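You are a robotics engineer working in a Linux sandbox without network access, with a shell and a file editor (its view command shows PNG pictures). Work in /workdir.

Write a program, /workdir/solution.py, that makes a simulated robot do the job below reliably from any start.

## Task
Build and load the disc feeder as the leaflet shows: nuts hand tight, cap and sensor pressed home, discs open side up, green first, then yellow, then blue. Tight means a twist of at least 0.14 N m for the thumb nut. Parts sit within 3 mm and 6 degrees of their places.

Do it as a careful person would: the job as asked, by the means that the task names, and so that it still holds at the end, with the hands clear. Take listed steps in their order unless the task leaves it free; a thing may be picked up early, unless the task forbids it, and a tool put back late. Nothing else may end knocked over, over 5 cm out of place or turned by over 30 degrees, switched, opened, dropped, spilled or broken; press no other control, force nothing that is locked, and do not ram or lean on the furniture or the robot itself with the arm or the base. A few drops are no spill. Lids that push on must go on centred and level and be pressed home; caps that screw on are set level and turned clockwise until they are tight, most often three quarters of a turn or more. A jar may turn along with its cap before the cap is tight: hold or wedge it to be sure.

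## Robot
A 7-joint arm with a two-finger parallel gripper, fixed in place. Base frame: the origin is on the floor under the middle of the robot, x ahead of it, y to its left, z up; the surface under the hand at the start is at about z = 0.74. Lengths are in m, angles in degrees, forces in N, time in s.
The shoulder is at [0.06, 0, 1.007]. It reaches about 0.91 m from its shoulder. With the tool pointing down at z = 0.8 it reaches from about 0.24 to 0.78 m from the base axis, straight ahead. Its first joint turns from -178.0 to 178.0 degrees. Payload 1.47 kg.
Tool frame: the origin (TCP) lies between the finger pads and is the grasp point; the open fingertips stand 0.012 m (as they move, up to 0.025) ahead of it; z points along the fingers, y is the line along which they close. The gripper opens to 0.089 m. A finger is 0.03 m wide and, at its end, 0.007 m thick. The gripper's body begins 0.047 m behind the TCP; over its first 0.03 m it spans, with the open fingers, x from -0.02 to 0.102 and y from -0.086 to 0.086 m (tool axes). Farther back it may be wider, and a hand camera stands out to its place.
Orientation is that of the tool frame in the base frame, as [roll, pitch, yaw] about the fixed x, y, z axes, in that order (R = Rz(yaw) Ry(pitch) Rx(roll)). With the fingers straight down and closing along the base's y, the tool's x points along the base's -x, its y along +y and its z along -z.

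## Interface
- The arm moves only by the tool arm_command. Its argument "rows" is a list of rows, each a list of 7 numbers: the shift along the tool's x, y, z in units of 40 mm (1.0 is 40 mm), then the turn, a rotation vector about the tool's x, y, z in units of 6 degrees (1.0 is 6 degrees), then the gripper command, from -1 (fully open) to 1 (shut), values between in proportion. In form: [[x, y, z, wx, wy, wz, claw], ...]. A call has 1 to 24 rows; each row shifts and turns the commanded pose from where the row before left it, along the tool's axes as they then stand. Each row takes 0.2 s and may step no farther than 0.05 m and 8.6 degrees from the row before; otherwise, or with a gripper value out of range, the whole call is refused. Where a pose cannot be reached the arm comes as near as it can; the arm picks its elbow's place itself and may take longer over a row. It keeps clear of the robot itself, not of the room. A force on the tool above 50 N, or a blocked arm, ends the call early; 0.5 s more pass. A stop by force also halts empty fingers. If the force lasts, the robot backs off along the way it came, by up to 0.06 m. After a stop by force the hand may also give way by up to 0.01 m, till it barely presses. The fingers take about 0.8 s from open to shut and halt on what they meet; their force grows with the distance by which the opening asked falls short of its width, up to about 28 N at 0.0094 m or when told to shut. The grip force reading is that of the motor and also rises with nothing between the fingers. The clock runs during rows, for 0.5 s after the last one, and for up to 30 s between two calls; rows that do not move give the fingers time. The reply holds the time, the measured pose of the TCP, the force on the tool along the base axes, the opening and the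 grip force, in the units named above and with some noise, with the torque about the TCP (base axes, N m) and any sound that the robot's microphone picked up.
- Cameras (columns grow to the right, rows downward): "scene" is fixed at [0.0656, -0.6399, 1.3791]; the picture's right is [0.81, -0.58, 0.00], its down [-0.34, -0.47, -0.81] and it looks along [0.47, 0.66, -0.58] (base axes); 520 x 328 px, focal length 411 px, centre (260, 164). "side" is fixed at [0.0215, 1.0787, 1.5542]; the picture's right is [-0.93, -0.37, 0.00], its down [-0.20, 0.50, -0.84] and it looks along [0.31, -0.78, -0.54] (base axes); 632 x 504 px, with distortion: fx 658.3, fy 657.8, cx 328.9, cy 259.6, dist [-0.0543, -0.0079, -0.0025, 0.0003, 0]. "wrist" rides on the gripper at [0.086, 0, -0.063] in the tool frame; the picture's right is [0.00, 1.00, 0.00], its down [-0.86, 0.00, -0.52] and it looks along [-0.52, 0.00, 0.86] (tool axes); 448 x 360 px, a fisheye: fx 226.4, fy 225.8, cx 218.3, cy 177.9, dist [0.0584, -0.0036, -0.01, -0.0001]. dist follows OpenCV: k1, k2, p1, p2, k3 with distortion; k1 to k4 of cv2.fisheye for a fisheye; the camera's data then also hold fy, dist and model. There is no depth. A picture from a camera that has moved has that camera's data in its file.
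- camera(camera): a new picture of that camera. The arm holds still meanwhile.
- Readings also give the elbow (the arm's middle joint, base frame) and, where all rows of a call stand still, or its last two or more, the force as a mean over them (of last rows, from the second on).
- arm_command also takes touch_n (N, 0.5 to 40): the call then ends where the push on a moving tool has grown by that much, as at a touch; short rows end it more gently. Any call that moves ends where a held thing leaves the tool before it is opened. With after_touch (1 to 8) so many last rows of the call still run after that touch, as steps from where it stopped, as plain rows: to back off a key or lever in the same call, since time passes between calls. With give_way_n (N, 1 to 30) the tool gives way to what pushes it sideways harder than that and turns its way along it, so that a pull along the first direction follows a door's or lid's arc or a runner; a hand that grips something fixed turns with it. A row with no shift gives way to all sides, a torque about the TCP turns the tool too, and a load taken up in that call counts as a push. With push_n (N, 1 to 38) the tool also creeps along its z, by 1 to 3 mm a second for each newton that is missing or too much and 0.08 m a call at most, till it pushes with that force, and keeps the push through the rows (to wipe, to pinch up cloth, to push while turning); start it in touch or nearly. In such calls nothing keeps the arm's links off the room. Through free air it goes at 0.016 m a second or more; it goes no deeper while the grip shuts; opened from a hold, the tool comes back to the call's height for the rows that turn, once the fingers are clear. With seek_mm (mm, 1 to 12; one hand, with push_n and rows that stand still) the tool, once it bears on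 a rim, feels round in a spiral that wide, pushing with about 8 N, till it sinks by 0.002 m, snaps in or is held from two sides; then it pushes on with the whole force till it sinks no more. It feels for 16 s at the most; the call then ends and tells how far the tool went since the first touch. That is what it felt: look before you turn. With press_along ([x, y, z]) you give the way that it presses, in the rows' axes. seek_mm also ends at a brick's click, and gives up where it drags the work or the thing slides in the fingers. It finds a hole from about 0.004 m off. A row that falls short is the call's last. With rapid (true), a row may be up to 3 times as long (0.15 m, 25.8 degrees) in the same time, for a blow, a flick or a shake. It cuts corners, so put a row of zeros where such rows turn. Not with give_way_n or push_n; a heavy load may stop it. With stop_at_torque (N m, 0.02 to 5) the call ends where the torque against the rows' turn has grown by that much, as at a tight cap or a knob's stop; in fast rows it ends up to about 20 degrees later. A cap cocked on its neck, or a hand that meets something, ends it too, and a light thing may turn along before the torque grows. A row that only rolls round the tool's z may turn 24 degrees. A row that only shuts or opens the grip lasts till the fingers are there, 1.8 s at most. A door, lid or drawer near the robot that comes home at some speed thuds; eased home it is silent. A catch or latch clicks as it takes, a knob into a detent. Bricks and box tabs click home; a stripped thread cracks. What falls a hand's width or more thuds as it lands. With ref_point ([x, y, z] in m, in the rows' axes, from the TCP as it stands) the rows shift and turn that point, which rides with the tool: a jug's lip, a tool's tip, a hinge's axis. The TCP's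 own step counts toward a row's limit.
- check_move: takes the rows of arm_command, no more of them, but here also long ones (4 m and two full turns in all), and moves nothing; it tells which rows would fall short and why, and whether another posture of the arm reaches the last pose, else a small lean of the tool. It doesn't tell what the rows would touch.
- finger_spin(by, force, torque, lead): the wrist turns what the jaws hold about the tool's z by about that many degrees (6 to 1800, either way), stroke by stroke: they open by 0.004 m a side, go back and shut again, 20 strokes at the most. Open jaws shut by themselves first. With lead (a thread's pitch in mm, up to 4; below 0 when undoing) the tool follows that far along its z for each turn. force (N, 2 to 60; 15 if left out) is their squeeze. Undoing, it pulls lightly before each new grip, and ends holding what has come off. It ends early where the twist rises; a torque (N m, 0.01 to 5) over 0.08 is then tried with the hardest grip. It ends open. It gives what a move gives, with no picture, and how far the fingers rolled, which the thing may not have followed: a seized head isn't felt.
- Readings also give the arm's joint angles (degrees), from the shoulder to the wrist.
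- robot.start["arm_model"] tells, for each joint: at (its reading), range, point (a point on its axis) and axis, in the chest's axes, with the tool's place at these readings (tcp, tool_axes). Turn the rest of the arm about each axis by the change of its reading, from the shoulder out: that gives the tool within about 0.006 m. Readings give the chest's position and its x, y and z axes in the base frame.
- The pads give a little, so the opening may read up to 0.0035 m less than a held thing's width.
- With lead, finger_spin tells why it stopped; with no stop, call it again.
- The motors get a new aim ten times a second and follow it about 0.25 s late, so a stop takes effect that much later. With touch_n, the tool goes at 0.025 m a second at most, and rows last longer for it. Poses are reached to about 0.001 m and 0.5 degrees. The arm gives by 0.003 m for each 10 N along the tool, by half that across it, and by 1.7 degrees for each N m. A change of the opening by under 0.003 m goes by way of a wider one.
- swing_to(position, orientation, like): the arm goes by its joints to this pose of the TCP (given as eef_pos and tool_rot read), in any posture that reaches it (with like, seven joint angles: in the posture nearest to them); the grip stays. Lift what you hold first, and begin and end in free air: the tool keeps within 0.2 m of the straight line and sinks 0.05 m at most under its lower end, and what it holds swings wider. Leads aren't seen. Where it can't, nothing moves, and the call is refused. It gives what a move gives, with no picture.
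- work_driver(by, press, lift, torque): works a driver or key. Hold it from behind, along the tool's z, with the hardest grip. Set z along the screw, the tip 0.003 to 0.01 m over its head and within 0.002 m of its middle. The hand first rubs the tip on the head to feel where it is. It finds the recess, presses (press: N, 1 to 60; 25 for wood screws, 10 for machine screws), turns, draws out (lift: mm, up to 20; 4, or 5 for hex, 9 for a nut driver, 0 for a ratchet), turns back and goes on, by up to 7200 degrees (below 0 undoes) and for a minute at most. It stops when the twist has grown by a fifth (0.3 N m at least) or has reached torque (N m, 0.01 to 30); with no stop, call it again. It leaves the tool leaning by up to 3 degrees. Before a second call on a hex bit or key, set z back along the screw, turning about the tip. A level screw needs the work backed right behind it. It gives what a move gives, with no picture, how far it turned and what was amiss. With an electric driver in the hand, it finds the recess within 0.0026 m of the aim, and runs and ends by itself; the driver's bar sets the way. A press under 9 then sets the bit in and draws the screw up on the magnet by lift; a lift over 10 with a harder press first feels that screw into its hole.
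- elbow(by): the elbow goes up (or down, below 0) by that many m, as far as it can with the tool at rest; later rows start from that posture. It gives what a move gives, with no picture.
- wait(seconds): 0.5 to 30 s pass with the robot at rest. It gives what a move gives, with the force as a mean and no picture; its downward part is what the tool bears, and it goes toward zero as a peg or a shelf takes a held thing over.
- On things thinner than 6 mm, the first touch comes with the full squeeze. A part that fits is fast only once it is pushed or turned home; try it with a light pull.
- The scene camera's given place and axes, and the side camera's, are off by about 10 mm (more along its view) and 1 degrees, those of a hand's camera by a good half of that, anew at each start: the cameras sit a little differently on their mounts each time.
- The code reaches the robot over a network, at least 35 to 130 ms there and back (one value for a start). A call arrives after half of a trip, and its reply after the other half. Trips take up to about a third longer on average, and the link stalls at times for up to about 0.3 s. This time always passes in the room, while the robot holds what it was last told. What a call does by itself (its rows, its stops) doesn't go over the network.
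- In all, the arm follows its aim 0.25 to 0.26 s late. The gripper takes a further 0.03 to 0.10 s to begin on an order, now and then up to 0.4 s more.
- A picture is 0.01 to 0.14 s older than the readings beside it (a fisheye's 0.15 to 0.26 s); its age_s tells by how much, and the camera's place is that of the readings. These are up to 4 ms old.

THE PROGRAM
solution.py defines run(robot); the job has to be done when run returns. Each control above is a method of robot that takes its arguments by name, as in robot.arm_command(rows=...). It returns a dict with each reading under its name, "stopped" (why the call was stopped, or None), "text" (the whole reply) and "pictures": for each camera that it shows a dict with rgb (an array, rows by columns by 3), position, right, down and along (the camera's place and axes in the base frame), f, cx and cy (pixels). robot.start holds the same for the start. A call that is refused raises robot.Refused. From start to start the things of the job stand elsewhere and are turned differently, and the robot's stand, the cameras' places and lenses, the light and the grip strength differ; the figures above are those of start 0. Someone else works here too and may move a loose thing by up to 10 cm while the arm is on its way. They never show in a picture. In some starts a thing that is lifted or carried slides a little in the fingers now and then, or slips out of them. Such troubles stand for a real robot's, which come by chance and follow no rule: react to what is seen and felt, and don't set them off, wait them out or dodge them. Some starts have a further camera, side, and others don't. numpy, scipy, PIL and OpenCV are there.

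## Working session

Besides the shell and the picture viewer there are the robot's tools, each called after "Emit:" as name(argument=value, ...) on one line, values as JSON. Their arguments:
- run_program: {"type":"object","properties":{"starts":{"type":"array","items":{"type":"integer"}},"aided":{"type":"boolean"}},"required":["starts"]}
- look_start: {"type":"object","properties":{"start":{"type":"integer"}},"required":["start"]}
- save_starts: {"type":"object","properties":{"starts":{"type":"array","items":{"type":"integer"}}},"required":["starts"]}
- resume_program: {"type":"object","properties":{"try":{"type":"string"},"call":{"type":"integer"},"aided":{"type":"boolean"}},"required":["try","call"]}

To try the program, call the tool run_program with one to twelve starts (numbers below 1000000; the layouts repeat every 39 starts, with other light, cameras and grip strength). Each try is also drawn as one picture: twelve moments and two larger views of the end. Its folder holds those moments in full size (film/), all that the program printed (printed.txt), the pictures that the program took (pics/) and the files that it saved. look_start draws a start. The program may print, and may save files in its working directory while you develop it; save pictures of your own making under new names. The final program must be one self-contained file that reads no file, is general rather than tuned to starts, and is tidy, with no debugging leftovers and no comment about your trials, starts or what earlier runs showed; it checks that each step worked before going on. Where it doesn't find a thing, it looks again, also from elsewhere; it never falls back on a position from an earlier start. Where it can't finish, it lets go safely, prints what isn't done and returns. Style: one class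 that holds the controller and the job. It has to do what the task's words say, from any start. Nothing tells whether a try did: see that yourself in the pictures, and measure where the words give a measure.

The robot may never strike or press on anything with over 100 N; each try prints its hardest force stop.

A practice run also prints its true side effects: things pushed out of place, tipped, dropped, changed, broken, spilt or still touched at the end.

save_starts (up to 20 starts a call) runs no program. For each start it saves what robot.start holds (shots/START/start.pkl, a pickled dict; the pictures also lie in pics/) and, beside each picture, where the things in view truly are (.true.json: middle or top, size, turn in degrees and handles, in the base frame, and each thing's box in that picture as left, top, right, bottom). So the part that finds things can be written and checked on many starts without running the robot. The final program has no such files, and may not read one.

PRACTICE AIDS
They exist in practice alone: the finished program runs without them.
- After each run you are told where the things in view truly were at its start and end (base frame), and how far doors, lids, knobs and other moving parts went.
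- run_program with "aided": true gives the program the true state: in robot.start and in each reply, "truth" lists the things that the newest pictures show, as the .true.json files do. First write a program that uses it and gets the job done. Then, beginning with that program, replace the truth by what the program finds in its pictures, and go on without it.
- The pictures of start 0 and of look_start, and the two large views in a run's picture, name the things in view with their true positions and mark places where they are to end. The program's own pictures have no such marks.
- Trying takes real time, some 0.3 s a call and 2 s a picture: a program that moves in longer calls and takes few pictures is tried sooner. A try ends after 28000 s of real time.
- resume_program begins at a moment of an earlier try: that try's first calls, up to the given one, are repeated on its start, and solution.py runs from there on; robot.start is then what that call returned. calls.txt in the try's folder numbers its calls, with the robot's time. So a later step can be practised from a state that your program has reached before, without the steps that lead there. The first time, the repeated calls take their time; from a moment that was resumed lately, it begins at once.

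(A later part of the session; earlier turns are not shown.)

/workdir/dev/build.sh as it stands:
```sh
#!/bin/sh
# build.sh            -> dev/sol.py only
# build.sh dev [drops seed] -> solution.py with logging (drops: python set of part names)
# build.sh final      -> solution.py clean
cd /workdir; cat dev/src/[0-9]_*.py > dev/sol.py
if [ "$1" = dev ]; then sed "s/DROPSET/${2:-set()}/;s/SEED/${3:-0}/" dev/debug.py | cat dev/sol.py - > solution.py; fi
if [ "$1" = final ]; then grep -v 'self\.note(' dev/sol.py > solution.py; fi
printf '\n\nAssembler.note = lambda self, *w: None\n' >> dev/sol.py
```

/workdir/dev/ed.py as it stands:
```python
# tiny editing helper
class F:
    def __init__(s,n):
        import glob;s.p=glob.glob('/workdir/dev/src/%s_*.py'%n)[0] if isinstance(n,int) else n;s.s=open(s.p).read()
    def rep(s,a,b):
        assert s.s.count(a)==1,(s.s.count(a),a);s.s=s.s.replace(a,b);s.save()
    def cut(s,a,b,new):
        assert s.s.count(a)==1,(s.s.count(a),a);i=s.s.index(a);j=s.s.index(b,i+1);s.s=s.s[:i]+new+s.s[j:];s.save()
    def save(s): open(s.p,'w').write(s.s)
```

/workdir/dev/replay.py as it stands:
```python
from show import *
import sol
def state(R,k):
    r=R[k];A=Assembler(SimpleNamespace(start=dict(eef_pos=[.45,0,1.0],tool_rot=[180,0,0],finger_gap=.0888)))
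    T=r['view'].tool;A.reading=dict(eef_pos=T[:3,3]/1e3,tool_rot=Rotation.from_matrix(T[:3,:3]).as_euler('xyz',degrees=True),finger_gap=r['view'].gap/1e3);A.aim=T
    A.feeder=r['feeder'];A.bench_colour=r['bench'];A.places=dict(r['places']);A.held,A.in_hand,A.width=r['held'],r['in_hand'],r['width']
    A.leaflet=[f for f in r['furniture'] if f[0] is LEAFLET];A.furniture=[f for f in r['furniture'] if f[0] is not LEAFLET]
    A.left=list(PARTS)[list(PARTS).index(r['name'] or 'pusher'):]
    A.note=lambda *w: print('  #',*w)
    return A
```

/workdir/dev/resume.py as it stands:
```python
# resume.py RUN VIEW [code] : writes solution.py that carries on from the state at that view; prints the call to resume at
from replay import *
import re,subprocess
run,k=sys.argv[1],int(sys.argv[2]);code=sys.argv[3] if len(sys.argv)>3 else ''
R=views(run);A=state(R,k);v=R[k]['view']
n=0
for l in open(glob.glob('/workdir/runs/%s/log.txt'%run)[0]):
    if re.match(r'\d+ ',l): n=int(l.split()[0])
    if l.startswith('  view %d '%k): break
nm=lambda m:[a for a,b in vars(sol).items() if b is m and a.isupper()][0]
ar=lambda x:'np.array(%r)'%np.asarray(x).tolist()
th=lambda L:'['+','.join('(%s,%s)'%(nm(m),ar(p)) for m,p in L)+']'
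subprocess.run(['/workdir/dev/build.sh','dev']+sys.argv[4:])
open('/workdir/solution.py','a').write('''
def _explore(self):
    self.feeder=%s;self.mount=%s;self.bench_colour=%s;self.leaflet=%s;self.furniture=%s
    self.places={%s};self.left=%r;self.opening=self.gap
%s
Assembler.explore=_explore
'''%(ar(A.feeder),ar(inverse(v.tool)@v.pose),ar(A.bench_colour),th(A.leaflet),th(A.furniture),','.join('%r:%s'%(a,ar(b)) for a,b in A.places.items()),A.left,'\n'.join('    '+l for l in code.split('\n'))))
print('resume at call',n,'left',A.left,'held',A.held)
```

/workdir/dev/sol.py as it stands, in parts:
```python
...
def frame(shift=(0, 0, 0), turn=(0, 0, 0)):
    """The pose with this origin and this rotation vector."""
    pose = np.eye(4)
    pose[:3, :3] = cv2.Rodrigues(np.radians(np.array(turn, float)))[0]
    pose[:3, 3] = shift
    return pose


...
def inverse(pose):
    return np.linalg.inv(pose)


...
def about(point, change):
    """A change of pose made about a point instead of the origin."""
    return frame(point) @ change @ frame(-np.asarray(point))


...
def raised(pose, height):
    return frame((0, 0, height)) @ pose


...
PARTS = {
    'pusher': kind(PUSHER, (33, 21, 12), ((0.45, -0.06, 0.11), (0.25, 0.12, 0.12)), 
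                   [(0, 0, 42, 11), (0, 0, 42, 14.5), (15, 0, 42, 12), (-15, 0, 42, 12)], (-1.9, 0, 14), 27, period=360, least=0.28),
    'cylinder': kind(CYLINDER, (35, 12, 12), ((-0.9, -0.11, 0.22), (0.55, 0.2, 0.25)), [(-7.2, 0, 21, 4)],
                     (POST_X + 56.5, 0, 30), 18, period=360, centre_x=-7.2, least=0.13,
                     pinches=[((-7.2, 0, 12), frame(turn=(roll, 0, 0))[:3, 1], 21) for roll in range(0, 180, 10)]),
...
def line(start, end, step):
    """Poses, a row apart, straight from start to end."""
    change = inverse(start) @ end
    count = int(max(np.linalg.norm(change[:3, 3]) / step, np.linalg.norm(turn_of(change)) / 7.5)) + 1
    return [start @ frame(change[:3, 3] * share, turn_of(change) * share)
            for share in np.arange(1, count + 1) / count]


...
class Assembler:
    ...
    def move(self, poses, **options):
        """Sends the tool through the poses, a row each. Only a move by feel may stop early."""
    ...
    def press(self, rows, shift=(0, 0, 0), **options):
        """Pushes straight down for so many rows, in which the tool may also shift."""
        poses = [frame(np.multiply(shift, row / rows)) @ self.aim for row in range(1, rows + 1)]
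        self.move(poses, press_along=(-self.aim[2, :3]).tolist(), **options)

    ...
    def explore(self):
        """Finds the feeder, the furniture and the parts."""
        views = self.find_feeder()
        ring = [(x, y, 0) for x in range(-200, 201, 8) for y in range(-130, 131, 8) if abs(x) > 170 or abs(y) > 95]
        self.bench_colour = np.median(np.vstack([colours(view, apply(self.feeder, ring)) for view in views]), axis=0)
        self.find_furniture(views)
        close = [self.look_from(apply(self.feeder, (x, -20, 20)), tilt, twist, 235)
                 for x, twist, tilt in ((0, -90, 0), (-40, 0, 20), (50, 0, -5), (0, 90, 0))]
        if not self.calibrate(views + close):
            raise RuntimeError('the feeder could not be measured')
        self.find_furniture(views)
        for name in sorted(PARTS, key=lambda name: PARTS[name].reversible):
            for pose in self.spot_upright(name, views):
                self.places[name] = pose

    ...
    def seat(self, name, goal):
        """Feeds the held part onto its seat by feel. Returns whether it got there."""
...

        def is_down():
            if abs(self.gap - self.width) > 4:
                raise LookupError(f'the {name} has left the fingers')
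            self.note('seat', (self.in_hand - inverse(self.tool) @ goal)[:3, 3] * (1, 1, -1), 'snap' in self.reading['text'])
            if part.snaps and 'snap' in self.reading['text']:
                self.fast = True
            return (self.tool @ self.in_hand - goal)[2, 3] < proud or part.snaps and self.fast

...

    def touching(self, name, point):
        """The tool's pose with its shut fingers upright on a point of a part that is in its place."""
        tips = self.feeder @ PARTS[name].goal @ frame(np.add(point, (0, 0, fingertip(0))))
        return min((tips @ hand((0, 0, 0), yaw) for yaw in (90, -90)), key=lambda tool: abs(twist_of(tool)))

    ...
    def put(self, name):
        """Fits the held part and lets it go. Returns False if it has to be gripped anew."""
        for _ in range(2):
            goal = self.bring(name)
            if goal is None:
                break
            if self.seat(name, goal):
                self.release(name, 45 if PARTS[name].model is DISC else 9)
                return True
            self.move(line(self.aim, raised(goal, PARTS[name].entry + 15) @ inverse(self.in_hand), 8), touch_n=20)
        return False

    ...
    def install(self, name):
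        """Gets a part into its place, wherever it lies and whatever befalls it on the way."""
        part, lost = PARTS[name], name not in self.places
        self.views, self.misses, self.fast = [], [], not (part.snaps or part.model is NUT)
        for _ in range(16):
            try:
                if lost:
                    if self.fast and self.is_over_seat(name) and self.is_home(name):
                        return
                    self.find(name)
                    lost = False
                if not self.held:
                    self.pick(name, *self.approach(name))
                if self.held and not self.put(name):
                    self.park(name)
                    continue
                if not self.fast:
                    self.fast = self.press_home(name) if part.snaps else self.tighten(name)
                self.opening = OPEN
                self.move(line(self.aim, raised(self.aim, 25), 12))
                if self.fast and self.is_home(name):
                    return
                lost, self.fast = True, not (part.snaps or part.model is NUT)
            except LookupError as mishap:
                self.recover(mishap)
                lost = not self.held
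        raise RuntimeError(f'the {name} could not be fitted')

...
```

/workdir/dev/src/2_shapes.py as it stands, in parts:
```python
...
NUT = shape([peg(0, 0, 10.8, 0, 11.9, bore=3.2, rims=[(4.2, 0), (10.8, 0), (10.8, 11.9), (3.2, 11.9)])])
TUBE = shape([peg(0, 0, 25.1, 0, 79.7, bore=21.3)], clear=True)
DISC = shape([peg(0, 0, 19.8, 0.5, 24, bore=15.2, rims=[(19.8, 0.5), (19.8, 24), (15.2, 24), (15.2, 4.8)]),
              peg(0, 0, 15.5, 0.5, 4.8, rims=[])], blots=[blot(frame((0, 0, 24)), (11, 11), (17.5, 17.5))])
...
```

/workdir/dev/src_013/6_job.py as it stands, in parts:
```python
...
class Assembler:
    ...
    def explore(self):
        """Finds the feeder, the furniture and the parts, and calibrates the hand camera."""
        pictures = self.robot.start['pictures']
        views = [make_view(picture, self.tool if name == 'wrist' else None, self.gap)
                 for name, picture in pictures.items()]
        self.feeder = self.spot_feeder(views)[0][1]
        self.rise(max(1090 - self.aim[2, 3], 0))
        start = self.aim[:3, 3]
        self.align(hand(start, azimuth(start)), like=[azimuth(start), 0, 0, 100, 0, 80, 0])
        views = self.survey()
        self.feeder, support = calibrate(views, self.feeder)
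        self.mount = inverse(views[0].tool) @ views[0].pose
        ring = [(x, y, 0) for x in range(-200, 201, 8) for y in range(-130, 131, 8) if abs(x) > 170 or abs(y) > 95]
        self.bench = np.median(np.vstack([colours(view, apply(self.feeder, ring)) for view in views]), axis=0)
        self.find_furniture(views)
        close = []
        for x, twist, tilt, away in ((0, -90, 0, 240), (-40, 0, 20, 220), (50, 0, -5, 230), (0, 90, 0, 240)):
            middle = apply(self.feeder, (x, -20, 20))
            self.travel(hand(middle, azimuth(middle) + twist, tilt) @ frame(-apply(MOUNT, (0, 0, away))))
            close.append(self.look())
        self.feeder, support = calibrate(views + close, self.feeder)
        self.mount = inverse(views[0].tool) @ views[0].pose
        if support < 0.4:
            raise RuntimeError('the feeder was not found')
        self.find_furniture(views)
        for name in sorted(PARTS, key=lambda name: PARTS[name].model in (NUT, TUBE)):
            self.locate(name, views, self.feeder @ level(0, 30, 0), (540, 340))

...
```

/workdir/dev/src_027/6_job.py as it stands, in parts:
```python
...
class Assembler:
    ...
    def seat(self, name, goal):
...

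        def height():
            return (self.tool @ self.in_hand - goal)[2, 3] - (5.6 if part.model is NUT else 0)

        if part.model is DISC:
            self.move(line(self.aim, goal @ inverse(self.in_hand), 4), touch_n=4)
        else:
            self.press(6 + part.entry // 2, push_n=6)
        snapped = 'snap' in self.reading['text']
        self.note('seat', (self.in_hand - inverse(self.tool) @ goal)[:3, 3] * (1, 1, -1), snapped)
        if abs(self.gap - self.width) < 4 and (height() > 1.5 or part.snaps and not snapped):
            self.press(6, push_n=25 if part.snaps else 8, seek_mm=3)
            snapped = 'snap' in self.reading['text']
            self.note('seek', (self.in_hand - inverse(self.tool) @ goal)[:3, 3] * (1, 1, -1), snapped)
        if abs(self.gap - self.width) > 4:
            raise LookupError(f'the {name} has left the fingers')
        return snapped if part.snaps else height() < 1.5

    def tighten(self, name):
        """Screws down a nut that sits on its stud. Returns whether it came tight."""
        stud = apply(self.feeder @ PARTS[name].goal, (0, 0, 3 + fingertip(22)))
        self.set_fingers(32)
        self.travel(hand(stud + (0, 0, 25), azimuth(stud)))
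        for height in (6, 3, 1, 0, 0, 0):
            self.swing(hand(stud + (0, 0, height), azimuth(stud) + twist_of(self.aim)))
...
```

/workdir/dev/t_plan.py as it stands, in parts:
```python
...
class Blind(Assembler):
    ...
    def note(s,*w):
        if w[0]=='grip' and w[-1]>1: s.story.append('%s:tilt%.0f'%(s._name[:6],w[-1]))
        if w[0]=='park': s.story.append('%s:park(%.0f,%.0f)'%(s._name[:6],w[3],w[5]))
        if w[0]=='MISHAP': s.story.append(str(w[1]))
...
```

```bash
cd /workdir; for d in runs/02[6-9]_* runs/03*; do awk -v d=$d '/== install/{n=($0~/nut/)} n&&/# seat/{gsub(/[\[\]]/," ");printf "%s ",$5}' $d/log.txt; done | tr ' ' '\n' | sort -n | tr '\n' ' '; echo; awk '/== install first nut/,/== install second/' runs/034_start110/log.txt | cut -c1-230 | sed -n 1,120p
```

```text
-0.73 -0.7 -0.62 -0.61 -0.6 -0.6 -0.57 -0.48 -0.46 -0.37 -0.24 2.81 4.82 4.86 5.1 5.25 5.28 5.35 5.41 5.44 5.45 5.51 5.57 5.63 5.65 5.65 5.66 5.69 5.74 5.76 5.76 5.77 5.79 5.8 5.8 5.81 5.81 5.83 5.84 5.85 5.85 5.85 5.86 5.87 5.9 5.91 5.92 5.93 5.93 5.94 5.94 5.94 5.96 5.96 5.97 5.97 5.98 5.98 6. 6. 6.01 6.02 6.02 6.05 6.05 6.07 6.09 6.1 6.1 6.1 6.12 6.13 6.14 6.14 6.14 6.15 6.15 6.16 6.17 6.17 6.2 6.24 6.25 6.29 6.3 6.32 6.34 6.42 6.45 6.46 6.48 6.52 6.58 
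== install first nut cpu 214
358 travel<hover<approach   [511.6 359.7 859.9] F [-0.2 -0.6  1. ] gap 88.8 J [ 38  27   1  99   0  54 -21]   dev 1
359 travel<hover<approach   [511.1 359.1 832.4] F [ 0.2 -0.9  1.3] gap 88.8 J [ 38  29   1 101  -1  50 -21]   dev 1
  view 59 inspect<approach<install
  # settle first nut 0.82 58.34 rival 0.82 58.34 lean 0.00 0.00 [ 0.29  0.2  -0.07]
  # newest 0.82
  # grip [-0.   -0.   27.66] [-109.58 -142.8    -0.  ] 22 20 twist 21.56 lean 0.00
362 set_fingers<reach_for<approach 2  [510.9 359.  832.5] F [ 0.2  0.2 -0.2] gap 42.1 J [ 38  29   1 101  -1  50 -21]   
363 travel<reach_for<approach   [511. 359. 830.] F [-0.2  0.1 -0.2] gap 42.1 J [ 38  29   1 101  -1  50 -21]   dev 1
364 travel<reach_for<approach   [512.1 359.1 787.1] F [-0.1 -0.1 -0.4] gap 42.1 J [ 38  33   1 102  -1  45 -21]   dev 1
  view 60 inspect<approach<install
  # settle first nut 0.81 64.59 rival 0.81 64.59 lean 0.01 0.01 [ 0.13 -0.13 -0.  ]
  # newest 0.81
367 pick<install<work   [511.9 358.9 787. ] F [-0.5 -0.1  0.9] gap 42.1 J [ 38  33   1 102  -1  44 -21]   dev 0
368 pick<install<work 3 {'touch_n': 6} [511.9 358.6 767.3] F [ 0.2 -1.1 -0.4] gap 42.1 J [ 38  35   1 102  -1  42 -21]   
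369 set_fingers<pick<install 2  [511.9 358.4 767.4] F [0.7 0.7 1. ] gap 22.3 J [ 38  35   1 102  -1  42 -21]   
  view 61 pick<install<_install2
  # gripped 0.83 [-0.21  0.22  0.  ] [ 0.3  -0.45 -0.39]
372 pick<install<work 3 {'touch_n': 14} [511.8 359.3 780.3] F [ 0.  -0.1 -1.3] gap 22.3 J [ 38  34   1 102  -1  44 -21]   
373 travel<bring<put   [511.8 358.5 817.8] F [-1.   0.5  0.6] gap 16.8 J [ 37  30   1 102  -1  48 -21]   dev 0
374 travel<bring<put   [509.4 329.1 843. ] F [0.1 0.  0.6] gap 10.1 J [ 36  24   0 106   0  49 -18] STOP the held thing left the tool; the commanded pose is now the measured one  dev 1
  # MISHAP the held thing left the tool; the commanded pose is now the measured one
376 recover<install<work 3 {'touch_n': 15} [509.4 329.9 854.5] F [ 0.3 -0.6  0.8] gap 10.1 J [ 36  23   0 106   0  51 -18]   
377 travel<hover<look_from   [510.3 329.1 927.4] F [ 0.  -0.2  0.3] gap 10.1 J [ 36  18   1 100   0  61 -18]   dev 0
378 travel<hover<look_from   [514.6 280.5 927.4] F [-0.3 -0.7  0.1] gap 10.1 J [ 32  14  -1 106   0  60 116]   dev 1
379 travel<hover<look_from   [515.4 281.  919.4] F [ 0.   0.1 -0.7] gap 10.1 J [ 32  15  -1 106   0  59 116]   dev 1
380 set_fingers<hover<look_from 2  [515.3 280.9 919.3] F [-0.6 -0.5 -0.1] gap 89.2 J [ 32  15  -1 106   0  59 116]   
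  view 62 look_from<search_near<find
383 travel<hover<look_from   [535.1 321.5 919.3] F [-0.5  0.2 -0.4] gap 89.2 J [34 22  0 96  0 62 53]   dev 1
384 travel<hover<look_from   [549.  357.3 919.3] F [-0.1  0.9 -0.3] gap 89.2 J [35 29  1 86 -1 65  0]   dev 1
  view 63 look_from<search_near<find
387 travel<hover<look_from   [527.3 342.  919.5] F [ 1.  -0.3 -0.5] gap 89.2 J [ 35  17   1 106  -1  48   0]   dev 0
388 travel<hover<look_from   [503.3 324.3 919.2] F [-1.2 -0.4 -0.6] gap 89.2 J [ 35   6   2 124   0  29   0]   dev 1
389 travel<hover<look_from   [481.8 308.6 920.6] F [0.4 0.  0.3] gap 89.2 J [ 34  -1   2 138  -1  14   1]   dev 2
390 travel<hover<look_from   [467.8 298.2 921.3] F [ 0.4 -1.  -1.1] gap 89.2 J [ 34  -4   2 147   0   3   0]   dev 2
391 travel<hover<look_from   [468.2 298.2 917.9] F [ 0.3  0.1 -0.3] gap 89.2 J [ 34  -4   2 147   0   2   0]   dev 2
  view 64 look_from<search_near<find
394 travel<hover<look_from   [468.6 299.7 922.5] F [-0.7  1.4  1. ] gap 89.2 J [ 35  -4   1 146   2   4  -5]   dev 1
395 travel<hover<look_from   [468.1 306.2 928.3] F [-0.4 -0.3  1. ] gap 89.2 J [ 37  -4   0 141   0  13 -18]   dev 1
396 travel<hover<look_from   [468.6 317.9 931.4] F [ 0.5 -0.3  0.4] gap 89.2 J [ 38  -1   0 132   0  27 -45]   dev 2
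397 travel<hover<look_from   [467.1 330.5 926.9] F [ 0.2  0.7 -0.7] gap 89.2 J [ 38   5   1 122   0  40 -74]   dev 0
398 travel<hover<look_from   [466.2 347.9 919.7] F [-0.5  0.5  1.2] gap 89.2 J [  39   15    2  106    0   59 -115]   dev 2
  view 65 look_from<search_near<find
  # tray 1 0.82 0.89 18.99 2.53
  # tray 2 0.56 0.64 30.71 0.33
  # tray 3 0.68 0.79 65.29 1.46
  # settle first nut 0.85 22.95 rival 0.85 22.95 lean 1.30 1.30 [-0.06  0.06 -0.07]
  # settle first nut 0.85 22.95 rival 0.85 22.95 lean 1.30 1.30 [-0.06  0.06 -0.07]
  # settle first nut 0.35 0.85 rival 0.35 0.85 lean 83.42 83.42 [-5.98 10.33 -1.44]
  # fallen first nut [((0.85), (0.16), (0.71), ([436., 426., 745.]), 1), ((0.85), (0.16), (0.71), ([436., 426., 745.]), 1), ((0.35), (0.01), (0.67), ([439., 424., 750.]), 83)]
401 set_fingers<point_at<drag 2  [465.9 348.9 919.5] F [ 0.1  0.8 -1.4] gap 0.2 J [  39   15    2  106    0   59 -115]   
402 travel<point_at<drag   [439.9 416.4 841.8] F [ 0.1  0.3 -0.3] gap 0.2 J [ 48  26   0 104   0  50  -2]   dev 0
403 travel<point_at<drag   [440.6 416.6 805.7] F [-0.1  0.1 -0.7] gap 0.2 J [ 48  29   0 105   0  46  -2]   dev 0
404 point_at<drag<choose_grip   [440.2 415.8 780.5] F [-0.2 -0.1 -0.1] gap 0.2 J [ 50  32  -2 106   2  42  -4]   dev 3
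405 press<drag<choose_grip 7 {'push_n': 4} [440.4 416.6 776.2] F [-1.3 -1.2  4.4] gap 0.2 J [ 50  32  -2 106   2  42  -4]   
406 press<drag<choose_grip 17 {'push_n': 4} [458.9 401.7 776.4] F [-1.5  1.6  4.5] gap 0.2 J [ 47  33  -2 105   2  42  -6]   
407 drag<choose_grip<approach 5  [460.7 400.4 809.4] F [ 0.4 -0.7  0.1] gap 0.2 J [ 47  29  -2 105   2  46  -6]   
  # MISHAP the hand had no room to grip the first nut
409 recover<install<work 3 {'touch_n': 15} [460.3 398.8 822.2] F [-0.2  0.5  0.1] gap 0.2 J [ 47  28  -2 105   2  47  -6]   
410 travel<hover<look_from   [460.5 400.8 879.6] F [ 0.6  0.3 -0.1] gap 0.2 J [ 47  23  -2 102   1  55  -6]   dev 0
411 travel<hover<look_from   [460.8 400.8 926.4] F [ 0.7 -0.2 -0.6] gap 0.2 J [46 20 -2 98  1 62 -6]   dev 1
412 travel<hover<look_from   [451.8 380.9 926.8] F [-0.4  0.3  0.5] gap 0.2 J [ 46  16  -1 103   0  61 116]   dev 1
413 travel<hover<look_from   [451.9 381.  919.6] F [0.3 0.5 0.2] gap 0.2 J [ 46  17  -1 103   0  60 116]   dev 1
414 set_fingers<hover<look_from 2  [451.9 380.9 918.8] F [ 0.9 -0.7 -0.2] gap 88.9 J [ 45  17  -1 103   0  60 115]   
  view 66 look_from<search_near<find
417 travel<hover<look_from   [462.2 423.5 919.4] F [-0.4  0.3  0.6] gap 88.9 J [46 24  0 93  0 63 54]   dev 1
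418 travel<hover<look_from   [468.1 462.7 919.1] F [ 0.6  0.8 -0.2] gap 88.9 J [48 31  1 82 -1 67  0]   dev 1
  view 67 look_from<search_near<find
421 travel<hover<look_from   [451.2 442.9 918.5] F [-0.7 -0.3 -0.2] gap 88.9 J [ 48  19   1 103  -1  49   0]   dev 0
422 travel<hover<look_from   [430.5 419.9 919.3] F [0.4 0.6 1.4] gap 88.9 J [ 47   8   2 122   0  30   0]   dev 1
423 travel<hover<look_from   [413.6 399.8 920.9] F [ 0.1 -0.1 -0.3] gap 88.9 J [ 47   1   2 136   0  13  -1]   dev 2
424 travel<hover<look_from   [402.4 387.4 921.5] F [-0.3  0.  -1. ] gap 88.9 J [ 47  -2   2 144   0   3   0]   dev 2
425 travel<hover<look_from   [402.4 387.8 917.8] F [ 0.3  0.  -0.8] gap 88.9 J [ 47  -2   2 144   0   3   0]   dev 2
  view 68 look_from<search_near<find
428 travel<hover<look_from   [401.8 388.9 922.6] F [-0.5 -0.6  0.1] gap 88.9 J [ 47  -2   2 143   1   5  -3]   dev 1
429 travel<hover<look_from   [400.7 395.  927.8] F [ 0.6  0.  -0.4] gap 88.9 J [ 48  -2   1 139   1  14 -18]   dev 0
430 travel<hover<look_from   [398.2 406.3 931. ] F [-0.2 -0.5 -0.3] gap 88.9 J [ 48   1   2 130   1  28 -45]   dev 1
431 travel<hover<look_from   [394.6 418.6 926.7] F [-0.9 -0.6 -0.3] gap 88.9 J [ 47   7   4 120  -1  41 -74]   dev 3
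432 travel<hover<look_from   [389.5 435.9 919. ] F [0.7 0.  0.3] gap 88.9 J [  51   17    3  103   -1   60 -115]   dev 3
  view 69 look_from<search_near<find
  # tray 1 0.85 0.89 35.12 1.56
  # tray 2 0.57 0.64 82.14 0.46
  # tray 3 0.78 0.82 36.44 0.25
  # settle first nut 0.80 30.39 rival 0.80 30.39 lean 0.00 0.00 [-0.37  0.16  0.41]
  # settle first nut 0.80 30.39 rival 0.80 30.39 lean 0.00 0.00 [-0.37  0.16  0.41]
  # settle first nut 0.80 30.49 rival 0.80 30.49 lean 0.00 0.00 [-0.38  0.17  0.41]
  # fallen first nut [((0.8), (0.22), (0.7), ([455., 413., 746.]), 0), ((0.8), (0.22), (0.7), ([455., 413., 746.]), 0), ((0.8), (0.22), (0.7), ([455., 413., 746.]), 0)]
435 travel<hover<approach   [398.6 424.1 900.9] F [-0.1  0.3  0.7] gap 88.9 J [ 40  14  12 112  -5  48 -94]   dev 2
436 travel<hover<approach   [407.4 412.4 883.2] F [ 0.1 -0.8  0. ] gap 88.9 J [ 31  12  19 120  -5  37 -78]   dev 0
437 travel<hover<approach   [411.8 405.5 872.8] F [ 0.6 -0.2  0.2] gap 88.9 J [ 24  12  25 125  -6  29 -67]   dev 1
438 travel<hover<approach   [419.  395.9 875.5] F [-0.4 -0.2  0.3] gap 88.9 J [ 11  11  36 130  -3  22 -56]   dev 0
439 travel<hover<approach   [423.4 388.9 875.4] F [ 1.1  0.7 -0.2] gap 88.9 J [ -1  11  47 134  -3  15 -46]   dev 0
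440 travel<hover<approach   [426.9 384.9 873.9] F [-0.9  0.2 -0.2] gap 88.9 J [-11  13  55 137  -6  10 -38]   dev 1
441 travel<hover<approach   [429.6 380.8 872.4] F [1.2 0.6 0.3] gap 88.9 J [-17  15  59 138 -11   6 -29]   dev 1
442 travel<hover<approach   [430.3 378.4 870.6] F [-0.1  0.3  0.1] gap 88.9 J [-20  16  61 139 -14   4 -23]   dev 0
443 travel<hover<approach   [432.1 375.7 869.6] F [-0.2  0.4 -0.2] gap 88.9 J [-22  17  62 140 -17   1 -18]   dev 1
444 travel<hover<approach   [433.4 372.2 865.8] F [-0.4 -0.5  0.9] gap 88.9 J [-22  19  60 142 -23  -4  -8]   dev 0
445 travel<hover<approach   [434.4 371.9 845.8] F [-1.1  0.1 -0.4] gap 88.9 J [-12  20  50 142 -22  -7  -9]   dev 0
446 travel<hover<approach   [434.4 372.1 825.9] F [0.1 0.5 0. ] gap 88.9 J [ -4  22  41 142 -21 -11 -10]   dev 1
  view 70 inspect<approach<install
  # settle first nut 0.77 32.22 rival 0.77 32.22 lean 0.00 0.00 [ 0.16 -0.06 -0.05]
  # newest 0.72
  # grip [-12.05  -0.    27.91] [-20.9  158.76  -3.69] 22.00 7 twist 16.67 lean 20.00
449 set_fingers<reach_for<approach 2  [434.4 372.1 826.1] F [ 0.1 -0.3  0.3] gap 28.6 J [ -4  22  41 142 -21 -11 -10]   
450 travel<reach_for<approach   [441.  384.1 814. ] F [-0.1 -0.3  0.3] gap 28.6 J [  7  22  34 136  -9  -2 -18]   dev 2
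451 travel<reach_for<approach   [446.2 395.6 803.4] F [0.  1.5 1.4] gap 28.6 J [ 21  23  23 130  -2   6 -21]   dev 1
452 travel<reach_for<approach   [449.8 401.5 804.6] F [ 0.3 -0.1 -0.4] gap 28.6 J [ 26  23  18 127   2  10 -23]   dev 1
453 travel<reach_for<approach   [452.3 407.4 805. ] F [-0.5 -1.1  0. ] gap 28.6 J [ 33  23  13 124   7  14 -26]   dev 1
454 travel<reach_for<approach   [452.  407.8 791.6] F [-0.5  0.8 -0.6] gap 28.6 J [ 33  25  12 124   6  12 -26]   dev 1
  view 71 inspect<approach<install
  # settle first nut 0.77 36.36 rival 0.77 36.36 lean 0.00 0.00 [ 0.06  0.04 -0.02]
  # newest 0.75
457 pick<install<work   [452.  407.6 791.7] F [ 0.5 -0.4  0.7] gap 28.6 J [ 33  25  12 124   6  12 -26]   dev 0
458 pick<install<work 3 {'touch_n': 6} [455.3 415.4 769.4] F [0.8 0.7 0. ] gap 28.6 J [ 34  29  12 122   5  10 -25]   
459 set_fingers<pick<install 2  [455.3 415.3 769.5] F [-0.8  0.6  0.1] gap 22.1 J [ 34  29  12 122   5  10 -25]   
  view 72 pick<install<_install2
  # gripped 0.61 [-0.1   0.2  -0.04] [-0.54  1.1  -0.72]
462 pick<install<work 3 {'touch_n': 14} [456.4 413.8 782.7] F [ 0.3 -0.1  0.8] gap 20.8 J [ 34  27  12 122   6  12 -25]   
463 travel<park<install   [456.7 414.2 783.3] F [-0.1 -0.1  0.3] gap 10.0 J [ 34  27  12 122   6  12 -25] STOP the held thing left the tool; the commanded pose is now the measured one  dev 5
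  # MISHAP the held thing left the tool; the commanded pose is now the measured oneawk: fatal: cannot open file `runs/028_start4/log.txt' for reading: No such file or directory
awk: fatal: cannot open file `runs/030_start64/log.txt' for reading: No such file or directory
```

```bash
cd /workdir; cat > /tmp/e.py <<'EOF'
from ed import *
f=F(6)
f.rep("key=lambda name: PARTS[name].reversible):","key=lambda name: PARTS[name].model in (NUT, TUBE)):")
f.cut("        def is_down():\n","    def touching(self","""        def height():
            return (self.tool @ self.in_hand - goal)[2, 3]

        def is_down():
            if abs(self.gap - self.width) > 4:
                raise LookupError(f'the {name} has left the fingers')
            self.note('seat', (self.in_hand - inverse(self.tool) @ goal)[:3, 3] * (1, 1, -1), 'snap' in self.reading['text'])
            if part.snaps and 'snap' in self.reading['text']:
                self.fast = True
            return height() < proud or part.snaps and self.fast

        if part.model is DISC:
            self.move(line(self.aim, goal @ inverse(self.in_hand), 4), touch_n=4)
        else:
            self.press(6 + part.entry // 2, push_n=6)
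        if not is_down():
            self.press(6, push_n=12 if part.snaps else 8, seek_mm=3)
        if is_down() and part.model is NUT and height() < 3.7:  # Only upside down does a nut slide over the thread.
            self.in_hand = self.in_hand @ about(part.middle, frame(turn=(180, 0, 0)))
            return False
        return is_down()

""")
f.rep("""            if self.seat(name, goal):
""","""            above = raised(goal, PARTS[name].entry + 15) @ inverse(self.in_hand)
            if self.seat(name, goal):
""")
f.rep("self.move(line(self.aim, raised(goal, PARTS[name].entry + 15) @ inverse(self.in_hand), 8), touch_n=20)","self.move(line(self.aim, above, 8), touch_n=20)")
f.rep("for _ in range(16):","for _ in range(20):")
EOF
cd dev; PYTHONPATH=$PYTHONPATH:. python3 /tmp/e.py; cd ..; dev/build.sh; grep -n "view 8[4-9] \|view 7[6-9] " runs/034_start110/log.txt; python3 dev/resume.py 034_start110 77 "
s0=self.settle; t0=self.seat
def s1(name,g,V):
    f=s0(name,g,V)
    if 'nut' in name and f.pose[2,2]<-.9: f.pose=f.pose@PARTS[name].twins[0]
    return f
def t1(name,g):
    self.settle=s0; return t0(name,g)
self.settle=s1; self.seat=t1
self.left=self.left[:2]+['tube']"
```

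```text
551:  view 76 look_from<search_near<find
562:  view 77 inspect<approach<install
569:  view 78 inspect<approach<install
575:  view 79 pick<install<_install2
630:  view 84 look_from<search_near<find
637:  view 85 look_from<search_near<find
647:  view 86 inspect<approach<install
654:  view 87 inspect<approach<install
660:  view 88 pick<install<_install2
666:  view 89 check_hold<bring<put
resume at call 494 left ['first nut', 'second nut', 'tube', 'green disc', 'yellow disc', 'blue disc'] held None
```

Emit:
resume_program(try="034_start110", call=494)

```text
start 110: the program ran to its end; ended at 1455 s after 282 calls; force stops 0; side effects: none; picture: runs/035_start110/film.png
truly, at the start (base frame, m): pusher block middle [0.442, 0.684, 0.759], turned -179.0 degrees; air cylinder middle [0.195, 0.492, 0.761], turned 40.0 degrees; magazine bridge middle [0.65, 0.097, 0.752], turned 133.0 degrees; magazine tube middle [0.778, 0.214, 0.78], turned 117.0 degrees; test disc middle [0.307, 0.298, 0.752], turned -140.0 degrees; test disc middle [0.419, 0.446, 0.752], turned 10.0 degrees; test disc middle [0.333, 0.179, 0.752], turned 156.0 degrees; light sensor middle [0.618, -0.065, 0.761], turned 31.0 degrees; thumb nut middle [0.511, 0.359, 0.746], turned -175.0 degrees; thumb nut middle [0.675, 0.212, 0.746], turned 40.0 degrees; pivot cap middle [0.467, 0.124, 0.748], turned 152.0 degrees; kitting tray middle [0.634, 0.033, 0.746], turned -49.0 degrees
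truly, at the end (base frame, m): pusher block middle [0.464, 0.276, 0.773], turned -45.0 degrees; air cylinder middle [0.411, 0.33, 0.787], turned -45.0 degrees; magazine bridge middle [0.505, 0.234, 0.789], turned 135.0 degrees; magazine tube middle [0.506, 0.234, 0.827], turned 132.0 degrees; test disc middle [0.307, 0.298, 0.752], turned -140.0 degrees; test disc middle [0.413, 0.454, 0.752], turned 9.0 degrees; test disc middle [0.333, 0.179, 0.752], turned 156.0 degrees; light sensor middle [0.586, 0.218, 0.771], turned -45.0 degrees; thumb nut middle [0.471, 0.199, 0.803], turned -13.0 degrees; thumb nut middle [0.54, 0.269, 0.803], turned 155.0 degrees; pivot cap middle [0.371, 0.369, 0.794], turned -86.0 degrees; leaflet middle [0.638, 0.48, 0.873], turned -54.0 degrees; kitting tray middle [0.634, 0.033, 0.746], turned -49.0 degrees; kitting tray middle [0.21, 0.462, 0.746], turned -45.0 degrees
The feeder is built and loaded.
```

```bash
cd /workdir; grep -E "#|==" runs/035_start110/log.txt | cut -c1-200 | grep -v "# tray\|newest" | head -90
```

```text
== install first nut cpu 1
  # settle first nut 0.84 52.11 rival 0.85 57.50 lean 0.00 180.00 [ 0.52 -0.19  0.29]
  # grip [-10.   -0.   26.5] [  90.   -155.88   -0.  ] 22.00 7 twist 1.69 lean 0.00
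  # settle first nut 0.78 54.57 rival 0.83 65.47 lean 0.01 179.99 [-0.05 -0.02  0.05]
  # gripped 0.68 [-0.26  0.21  0.  ] [ 0.07 -0.34  0.89]
  # hold 0.66 [-0.    0.01 -0.09] [ 0.  0. -0.] 
  # hold 0.72 [-0.21  0.04  0.29] [0.   0.72 0.  ] <
  # hold 0.73 [-0.    0.01 -0.01] [ 0. -0. -0.] <
  # hold 0.73 [-0.08  0.02 -0.01] [ 0.   -0.31 -0.  ] 
  # seat [ 0.27 -0.04 -0.31] False
  # seat [ 0.27 -0.04 -0.31] False
  # hold 0.91 [-0.   -0.    0.07] [-0.  0.  0.] <
  # hold 0.92 [-0.36 -0.01  0.42] [-0.    0.26  0.  ] 
  # park [560.68  20.65 771.37] lean 0.00 part lean 179.26
  # settle first nut 0.77 35.26 rival 0.79 33.67 lean 180.00 0.00 [-0.13  0.41 -0.02]
  # grip [-6.04  0.   18.04] [ -10.47    6.05 -119.64] 22.00 20 twist 0.33 lean 10.00
  # settle first nut 0.78 41.13 rival 0.72 33.70 lean 179.99 0.00 [-0.07 -0.19  0.12]
  # gripped 0.93 [-0.13  0.14  0.03] [-0.83 -0.77  0.34]
  # hold 0.79 [-0.03  0.01  0.03] [-0.  0. -0.] <
  # hold 0.80 [ 0.08  0.03 -0.06] [ 0.    0.76 -0.  ] 
  # park [559.89  19.42 771.75] lean 60.00 part lean 109.99
  # settle first nut 0.64 30.19 rival 0.57 26.56 lean 90.00 90.00 [-4.31 -3.55 -0.04]
  # grip [-15.91  -0.    20.8 ] [  0. 100.   0.] 22.00 20 twist -0.44 lean 10.00
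  # settle first nut 0.66 38.34 rival 0.60 33.38 lean 90.00 90.00 [-0.06 -0.    0.06]
  # gripped 0.66 [-0.62  0.2   0.11] [0.51 0.54 0.71]
  # hold 0.70 [ 0.49  0.   -0.29] [ 0. -0.  0.] 
  # hold 0.79 [ 0.28  0.01 -0.39] [ 0.01 -2.39  0.01] <
  # park [552.22   5.91 773.01] lean 60.00 part lean 22.39
  # settle first nut 0.81 41.80 rival 0.68 28.01 lean 0.01 179.99 [-2.57  0.06 -0.11]
  # grip [ 0.   -0.   27.66] [  -0. -180.   -0.] 22 20 twist 0.14 lean 0.01
  # settle first nut 0.75 42.22 rival 0.57 25.64 lean 0.00 179.99 [-0.21 -0.08  0.16]
  # gripped 0.92 [0.   0.21 0.  ] [ 0.57 -0.01  0.52]
  # hold 0.90 [-0.   -0.01  0.01] [0. 0. 0.] <
  # hold 0.94 [-0.15 -0.01  0.37] [0.   0.86 0.  ] 
  # hold 0.84 [-0.   -0.    0.02] [ 0.  0. -0.] <
  # hold 0.88 [-0.16 -0.01  0.37] [0.   0.89 0.  ] 
  # seat [-0.25 -0.03  5.66] False
  # seat [-0.25 -0.03  5.66] False
  # seat [-0.25 -0.03  5.66] False
  # spun [0.56 0.29 3.42] strokes: 7
  # spun [-0.84 -0.71  1.02] strokes: 6
  # spun [-0.34 -0.11  1.62] stopped: the twist at the wrist rose to the torque asked for
  # home first nut 0.91 [-0.12 -0.16 -0.89  0.21]
== install second nut cpu 55
  # settle second nut 0.69 36.64 rival 0.61 28.57 lean 0.00 180.00 [-0.38 -0.25 -0.04]
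  # grip [ 0.   -0.   27.66] [-155.88   90.      0.  ] 22 20 twist -123.92 lean 0.00
  # settle second nut 0.68 42.00 rival 0.56 29.43 lean 0.00 180.00 [-0.03  0.06  0.07]
  # gripped 0.67 [-0.2   0.28  0.  ] [ 0.4  -1.09  0.29]
  # hold 0.93 [-0.01  0.    0.03] [ 0.  0. -0.] <
  # hold 0.97 [-0.55 -0.02  0.73] [ 0.01  0.73 -0.  ] 
  # hold 0.91 [-0.01 -0.    0.05] [ 0.  0. -0.] <
  # hold 0.96 [-0.51 -0.02  0.74] [ 0.01  0.87 -0.  ] 
  # seat [-0.07  0.26  6.34] False
  # seat [-0.07  0.26  6.34] False
  # seat [-0.07  0.26  6.34] False
  # spun [ 0.16 -0.15  3.81] strokes: 7
  # spun [-0.14 -0.05  0.41] strokes: 6
  # spun [-0.34  0.05  0.31] stopped: the twist at the wrist rose to the torque asked for
  # home second nut 0.92 [-0.03 -0.23 -0.44  0.39]
== install tube cpu 61
  # settle tube 0.61 130.81 rival 0.61 130.81 lean 0.01 0.01 [-0.21  0.1   0.02]
  # grip [-6.95 -0.   48.3 ] [151.12  87.25  13.22] 50.00 20 twist -1.59 lean 10.00
  # settle tube 0.58 141.72 rival 0.58 141.72 lean 0.07 0.07 [ 0.01 -0.22 -0.36]
  # gripped 0.49 [-0.25  0.19 -0.04] [-0.78  0.01  1.84]
  # hold 0.53 [-0.04 -0.02  0.05] [ 0.02 -0.02  0.  ] <
  # hold 0.54 [-0.18 -0.09  0.15] [ 0.09 -0.13  0.02] 
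  # park [633.2   76.61 794.44] lean 10.00 part lean 0.10
  # settle tube 0.54 82.54 rival 0.54 82.54 lean 0.02 0.02 [ 0.39  0.7  -0.03]
  # grip [-0.   -0.   70.91] [-155.88  -90.     -0.  ] 50 20 twist 0.15 lean 0.02
  # settle tube 0.54 88.65 rival 0.54 88.65 lean 0.05 0.05 [-0.21 -0.32 -0.26]
  # gripped 0.45 [-0.96 -0.03  0.01] [-0.07 -1.33 -1.01]
  # hold 0.51 [ 0.06 -0.09 -0.11] [ 0.03  0.03 -0.  ] <
  # hold 0.50 [ 0.29 -0.14  0.18] [0.17 0.26 0.  ] 
  # hold 0.52 [ 0.03 -0.04 -0.07] [ 0.01  0.01 -0.  ] <
  # hold 0.53 [ 0.19 -0.07 -0.21] [ 0.14 -0.03 -0.01] 
  # seat [-0.63 -0.36  7.44] False
  # seat [-0.71 -0.07 -0.66] False
  # seat [-0.71 -0.07 -0.66] False
  # home tube 0.65 [-0.1  -0.12 -1.86  0.32]
```

```bash
cd /workdir; awk '/== install bridge/,/== install cap/' runs/034_start112/log.txt | cut -c1-200 | grep -v "travel<" | head -90; awk '/== install cap/,/== install first/' runs/034_start106/log.txt | cut -c1-200 | grep -v "travel<"
```

```text
== install bridge cpu 100
  view 36 inspect<approach<install
  # settle bridge 0.89 423.87 rival 0.89 423.59 lean 0.05 0.05 [ 0.27 -0.14  0.14]
  # newest 0.88
  # grip [-0.01 42.6  25.25] [-180.     -0.     -0.07] 41 20 twist 3.42 lean 0.02
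216 set_fingers<reach_for<approach 2  [403.4 257.  835.1] F [-0.4  0.3 -0.2] gap 61.2 J [ 30   4   7 136  -1  40  -2]   
  view 37 inspect<approach<install
  # settle bridge 0.87 382.74 rival 0.87 382.75 lean 0.03 0.03 [-0.02 -0.02  0.11]
  # newest 0.87
221 pick<install<work   [403.6 256.5 790. ] F [-0.2 -0.8  0.2] gap 61.2 J [ 37  10   0 138   0  32  -3]   dev 0
222 pick<install<work 4 {'touch_n': 6} [403.5 256.3 764.9] F [ 0.4  0.  -0.1] gap 61.2 J [ 37  14   0 138   0  28  -3]   
223 set_fingers<pick<install 2  [403.6 256.8 765.3] F [-0.3 -0.2 -0.2] gap 47.6 J [ 37  14   0 138   0  28  -3]   
224 set_fingers<pick<install 2  [403.6 256.8 765.3] F [-0.5 -0.2 -0.1] gap 61.5 J [ 37  14   0 138   0  28  -3]   
225 pick<install<work 3  [403.2 256.6 790. ] F [ 0.4 -0.1  0.3] gap 61.5 J [ 37  10   0 138   0  32  -3]   
  # MISHAP the fingers missed the bridge
227 recover<install<work 2 {'touch_n': 15} [403.5 256.8 802.2] F [1.1 0.4 0. ] gap 61.5 J [ 37   9   0 137   0  34  -3]   
232 set_fingers<hover<look_from 2  [432.  175.8 918.6] F [0.9 0.5 0.5] gap 88.2 J [ 22  -8   3 134   0  54 114]   
  view 38 look_from<search_near<find
  view 39 look_from<search_near<find
  view 40 look_from<search_near<find
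  view 41 look_from<search_near<find
  # tray 1 0.18 0.82 1.96 7.21
  # tray 2 0.73 0.79 123.47 0.32
  # tray 3 0.52 0.80 42.08 1.95
  # settle bridge 0.82 225.99 rival 0.82 225.83 lean 0.01 0.01 [0.01 0.01 0.01]
  # settle bridge 0.82 225.99 rival 0.82 225.83 lean 0.01 0.01 [0.01 0.01 0.01]
  # settle bridge 0.82 225.90 rival 0.82 225.97 lean 0.01 0.01 [0.01 0.01 0.01]
  # fallen bridge [((0.82), (0.23), (0.74), ([429., 227., 747.]), 0), ((0.82), (0.23), (0.74), ([429., 227., 747.]), 0), ((0.82), (0.23), (0.74), ([429., 227., 747.]), 0)]
  view 42 inspect<approach<install
  # settle bridge 0.83 260.51 rival 0.83 260.88 lean 0.03 0.03 [ 0.03 -0.02 -0.2 ]
  # newest 0.87
  # grip [  0.   -42.6   25.61] [  -0.   -179.98   -0.  ] 41 20 twist 13.92 lean 0.02
255 set_fingers<reach_for<approach 2  [456.6 194.2 834.3] F [-0.1 -0.7  0.4] gap 61.8 J [ 30   6  -4 133   1  40 -15]   
  view 43 inspect<approach<install
  # settle bridge 0.83 273.92 rival 0.83 273.85 lean 0.06 0.06 [-0.02 -0.01  0.23]
  # newest 0.88
260 pick<install<work   [456.3 194.1 789.5] F [ 0.5 -0.3 -0.3] gap 61.8 J [ 29  12  -3 135   2  33 -15]   dev 0
261 pick<install<work 4 {'touch_n': 6} [456.5 194.4 765.3] F [-0.7 -1.   0.3] gap 61.8 J [ 29  16  -3 135   2  29 -16]   
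262 set_fingers<pick<install 2  [457.  194.3 766. ] F [ 0.1 -0.1  3.9] gap 47.8 J [ 29  16  -3 135   2  29 -16]   
263 set_fingers<pick<install 2  [456.6 194.1 764.8] F [0.9 0.1 0.5] gap 61.3 J [ 29  16  -3 135   2  29 -16]   
264 pick<install<work 3  [456.3 194.1 789.7] F [-0.5 -0.8  0.6] gap 61.3 J [ 29  12  -3 135   2  33 -15]   
  # MISHAP the fingers missed the bridge
266 recover<install<work 3 {'touch_n': 15} [456.3 194.2 801.8] F [-0.1  0.4  0.1] gap 61.3 J [ 29  11  -3 134   1  35 -15]   
271 set_fingers<hover<look_from 2  [430.7 178.8 918.4] F [ 0.4  0.  -0.9] gap 88.4 J [ 21  -8   4 134   1  54 114]   
  view 44 look_from<search_near<find
  view 45 look_from<search_near<find
  view 46 look_from<search_near<find
  view 47 look_from<search_near<find
  # tray 1 0.15 0.86 1.64 6.79
  # tray 2 0.68 0.80 124.63 0.60
  # tray 3 0.82 0.83 48.24 0.33
  # settle bridge 0.83 226.98 rival 0.83 226.91 lean 0.01 0.01 [0.01 0.02 0.07]
  # settle bridge 0.83 226.98 rival 0.83 226.91 lean 0.01 0.01 [0.01 0.02 0.07]
  # settle bridge 0.83 226.94 rival 0.83 226.96 lean 0.01 0.01 [0.01 0.02 0.07]
  # fallen bridge [((0.83), (0.23), (0.73), ([432., 224., 747.]), 0), ((0.83), (0.23), (0.73), ([432., 224., 747.]), 0), ((0.83), (0.23), (0.73), ([432., 224., 747.]), 0)]
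  view 48 inspect<approach<install
  # settle bridge 0.81 250.60 rival 0.81 250.90 lean 0.06 0.06 [ 0.   -0.17  0.28]
  # newest 0.84
  # grip [-39.99   0.    22.97] [-127.26 -127.26    0.04] 58 12 twist -75.93 lean 0.04
293 set_fingers<reach_for<approach 2  [404.5 256.6 834.4] F [ 0.  -0.1 -0.2] gap 70.4 J [ 32   5   5 136   0  40  -3]   
  view 49 inspect<approach<install
  # settle bridge 0.81 259.11 rival 0.81 259.38 lean 0.06 0.07 [-0.01  0.13  0.18]
  # newest 0.85
301 pick<install<work   [457.8 193.  787.7] F [ 0.5 -0.5 -0.2] gap 70.4 J [ 25  13   0 135   0  32  75]   dev 0
302 pick<install<work 4 {'touch_n': 6} [457.6 194.1 764.1] F [-1.5 -0.9  4.5] gap 70.8 J [ 26  16   0 135   0  28  75]   
303 set_fingers<pick<install 2  [457.9 194.7 765.5] F [-0.9  0.3  6.7] gap 57.9 J [ 26  16   0 135   0  29  76]   
  view 50 pick<install<_install2
  # gripped 0.80 [ 0.1   0.18 -0.05] [0.54 1.21 2.96]
306 pick<install<work 3 {'touch_n': 14} [457.6 193.8 774.7] F [ 0.  -0.9 -1.6] gap 57.9 J [ 26  15   0 135   0  30  76]   
  view 51 check_hold<bring<put
  # hold 0.78 [-0.04  0.01 -0.03] [-0.01 -0.01 -0.  ] 
  # hold 0.85 [-0.41  0.05  0.18] [-0.09 -0.17 -0.02] <
315 bring<put<install   [533.8 333.1 833.6] F [ 0.9 -0.5 -2.3] gap 57.9 J [ 34  29   2 100  -1  51  -9]   dev 2
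  view 52 check_hold<bring<put
  # hold 0.84 [-0.02  0.    0.04] [-0.    0.01 -0.  ] <
  # hold 0.84 [-0.14  0.    0.13] [-0.04 -0.01 -0.01] 
318 press<seat<put 18 {'push_n': 6} [534.2 333.3 806.5] F [-0.7 -0.7  4.1] gap 57.9 J [ 34  32   2 101  -1  47  -9]   
  # seat [ 0.75 -0.06 -0.07] False
319 set_fingers<release<put 2  [534.1 333.3 806.6] F [-0.5 -0.5 -0.8] gap 67.1 J [ 34  32   2 101  -1  48  -9]   
320 release<put<install 3  [533.2 332.7 824.7] F [-0.1 -0.8  0.5] gap 67.1 J [ 34  30   2 100  -1  50  -9]   
321 install<work<run 3  [533.6 332.2 849.3] F [-0.5 -0.2 -0.4] gap 88.8 J [ 33  28   2 100  -1  53  -9]   
  view 53 is_home<install<_install2
  # home bridge 0.90 [-0.39  0.19 -0.62  0.22]
== install cap cpu 312
== install cap cpu 95
  view 38 inspect<approach<install
  # settle cap 0.79 47.17 rival 0.60 21.87 lean 0.00 90.00 [ 0.2  -0.27 -0.04]
  # newest 0.79
  # grip [ 6.   -0.   28.19] [ -68.88 -166.3    -0.  ] 16 20 twist 35.01 lean 0.00
210 set_fingers<reach_for<approach 2  [405.5 494.  834.4] F [-0.3  0.4  0.3] gap 35.2 J [ 54  34   2  93  -2  54 -34]   
  view 39 inspect<approach<install
  # settle cap 0.71 45.60 rival 0.41 13.68 lean 0.01 90.00 [ 0.1   0.06 -0.09]
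  # newest 0.66
215 pick<install<work   [406.1 493.4 789.7] F [0.6 0.1 1. ] gap 35.2 J [ 55  38   0  94   0  48 -36]   dev 0
216 pick<install<work 3 {'touch_n': 6} [406.6 493.9 768. ] F [-0.2  0.3 -0.3] gap 35.2 J [ 55  40   0  94   0  46 -35]   
217 set_fingers<pick<install 2  [406.6 494.  768. ] F [-0.4 -0.1  0.5] gap 15.8 J [ 55  40   0  94   0  46 -35]   
  view 40 pick<install<_install2
  # gripped 0.51 [0.09 0.23 0.  ] [0.63 0.13 0.31]
220 pick<install<work 3 {'touch_n': 14} [406.2 493.3 780. ] F [ 0.1 -0.1  0.4] gap 15.8 J [ 55  39   0  94   0  47 -35]   
  view 41 check_hold<bring<put
  # hold 0.55 [-0.    0.01 -0.07] [-0.  0. -0.] 
  # hold 0.67 [-0.18 -0.05  0.53] [-0.    2.26 -0.01] <
228 bring<put<install   [261.9 478.9 827.8] F [ 0.5  0.1 -0.1] gap 15.8 J [ 66  19   0 117   3  43 110]   dev 3
  view 42 check_hold<bring<put
  # hold 0.61 [-0.   -0.01  0.02] [-0. -0.  0.] <
  # hold 0.62 [-0.31 -0.03  0.36] [-0.    0.24 -0.  ] 
231 press<seat<put 11 {'push_n': 6} [261.1 479.4 816.1] F [-1.5 -4.3  7.3] gap 15.8 J [ 67  21   0 117   3  41 110]   
  # seat [-0.56 -0.46  1.4 ] False
232 set_fingers<release<put 2  [261.2 479.2 815.3] F [-0.2  0.2  0.1] gap 24.7 J [ 66  21   0 117   3  41 110]   
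233 release<put<install 3  [262.  477.7 834.2] F [-0.6 -0.3 -0.2] gap 24.7 J [ 66  18   0 117   3  44 110]   
234 set_fingers<point_at<press_home 2  [261.9 477.7 834.2] F [ 0.4 -0.2  0.2] gap 0.0 J [ 66  18   0 117   3  44 110]   
237 point_at<press_home<install   [264.6 475.5 829.7] F [-0.2 -0.7  0.3] gap 0.0 J [ 64  19   3 116  -1  44  23]   dev 3
238 press_home<install<work 20 {'touch_n': 28} [264.4 475.6 827.5] F [-0.2 -1.1  1.2] gap 0.0 J [ 63  20   4 116  -2  44  23] STOP stopped in row 18: the force on the tool changed by as much as was as
  # snapped [-0.02  0.29  2.98] True
239 press_home<install<work 2 {'touch_n': 15} [264.3 475.9 836.1] F [-0.7  0.1  0. ] gap 0.0 J [ 64  19   4 116  -2  46  23]   
240 install<work<run 3  [264.2 474.8 860.6] F [ 0.4 -0.6 -1.1] gap 88.7 J [ 63  16   4 115  -2  49  23]   
  view 43 is_home<install<_install2
  # home cap 0.73 [ 0.03 -0.06  1.77  0.76]
== install first nut cpu 107
```

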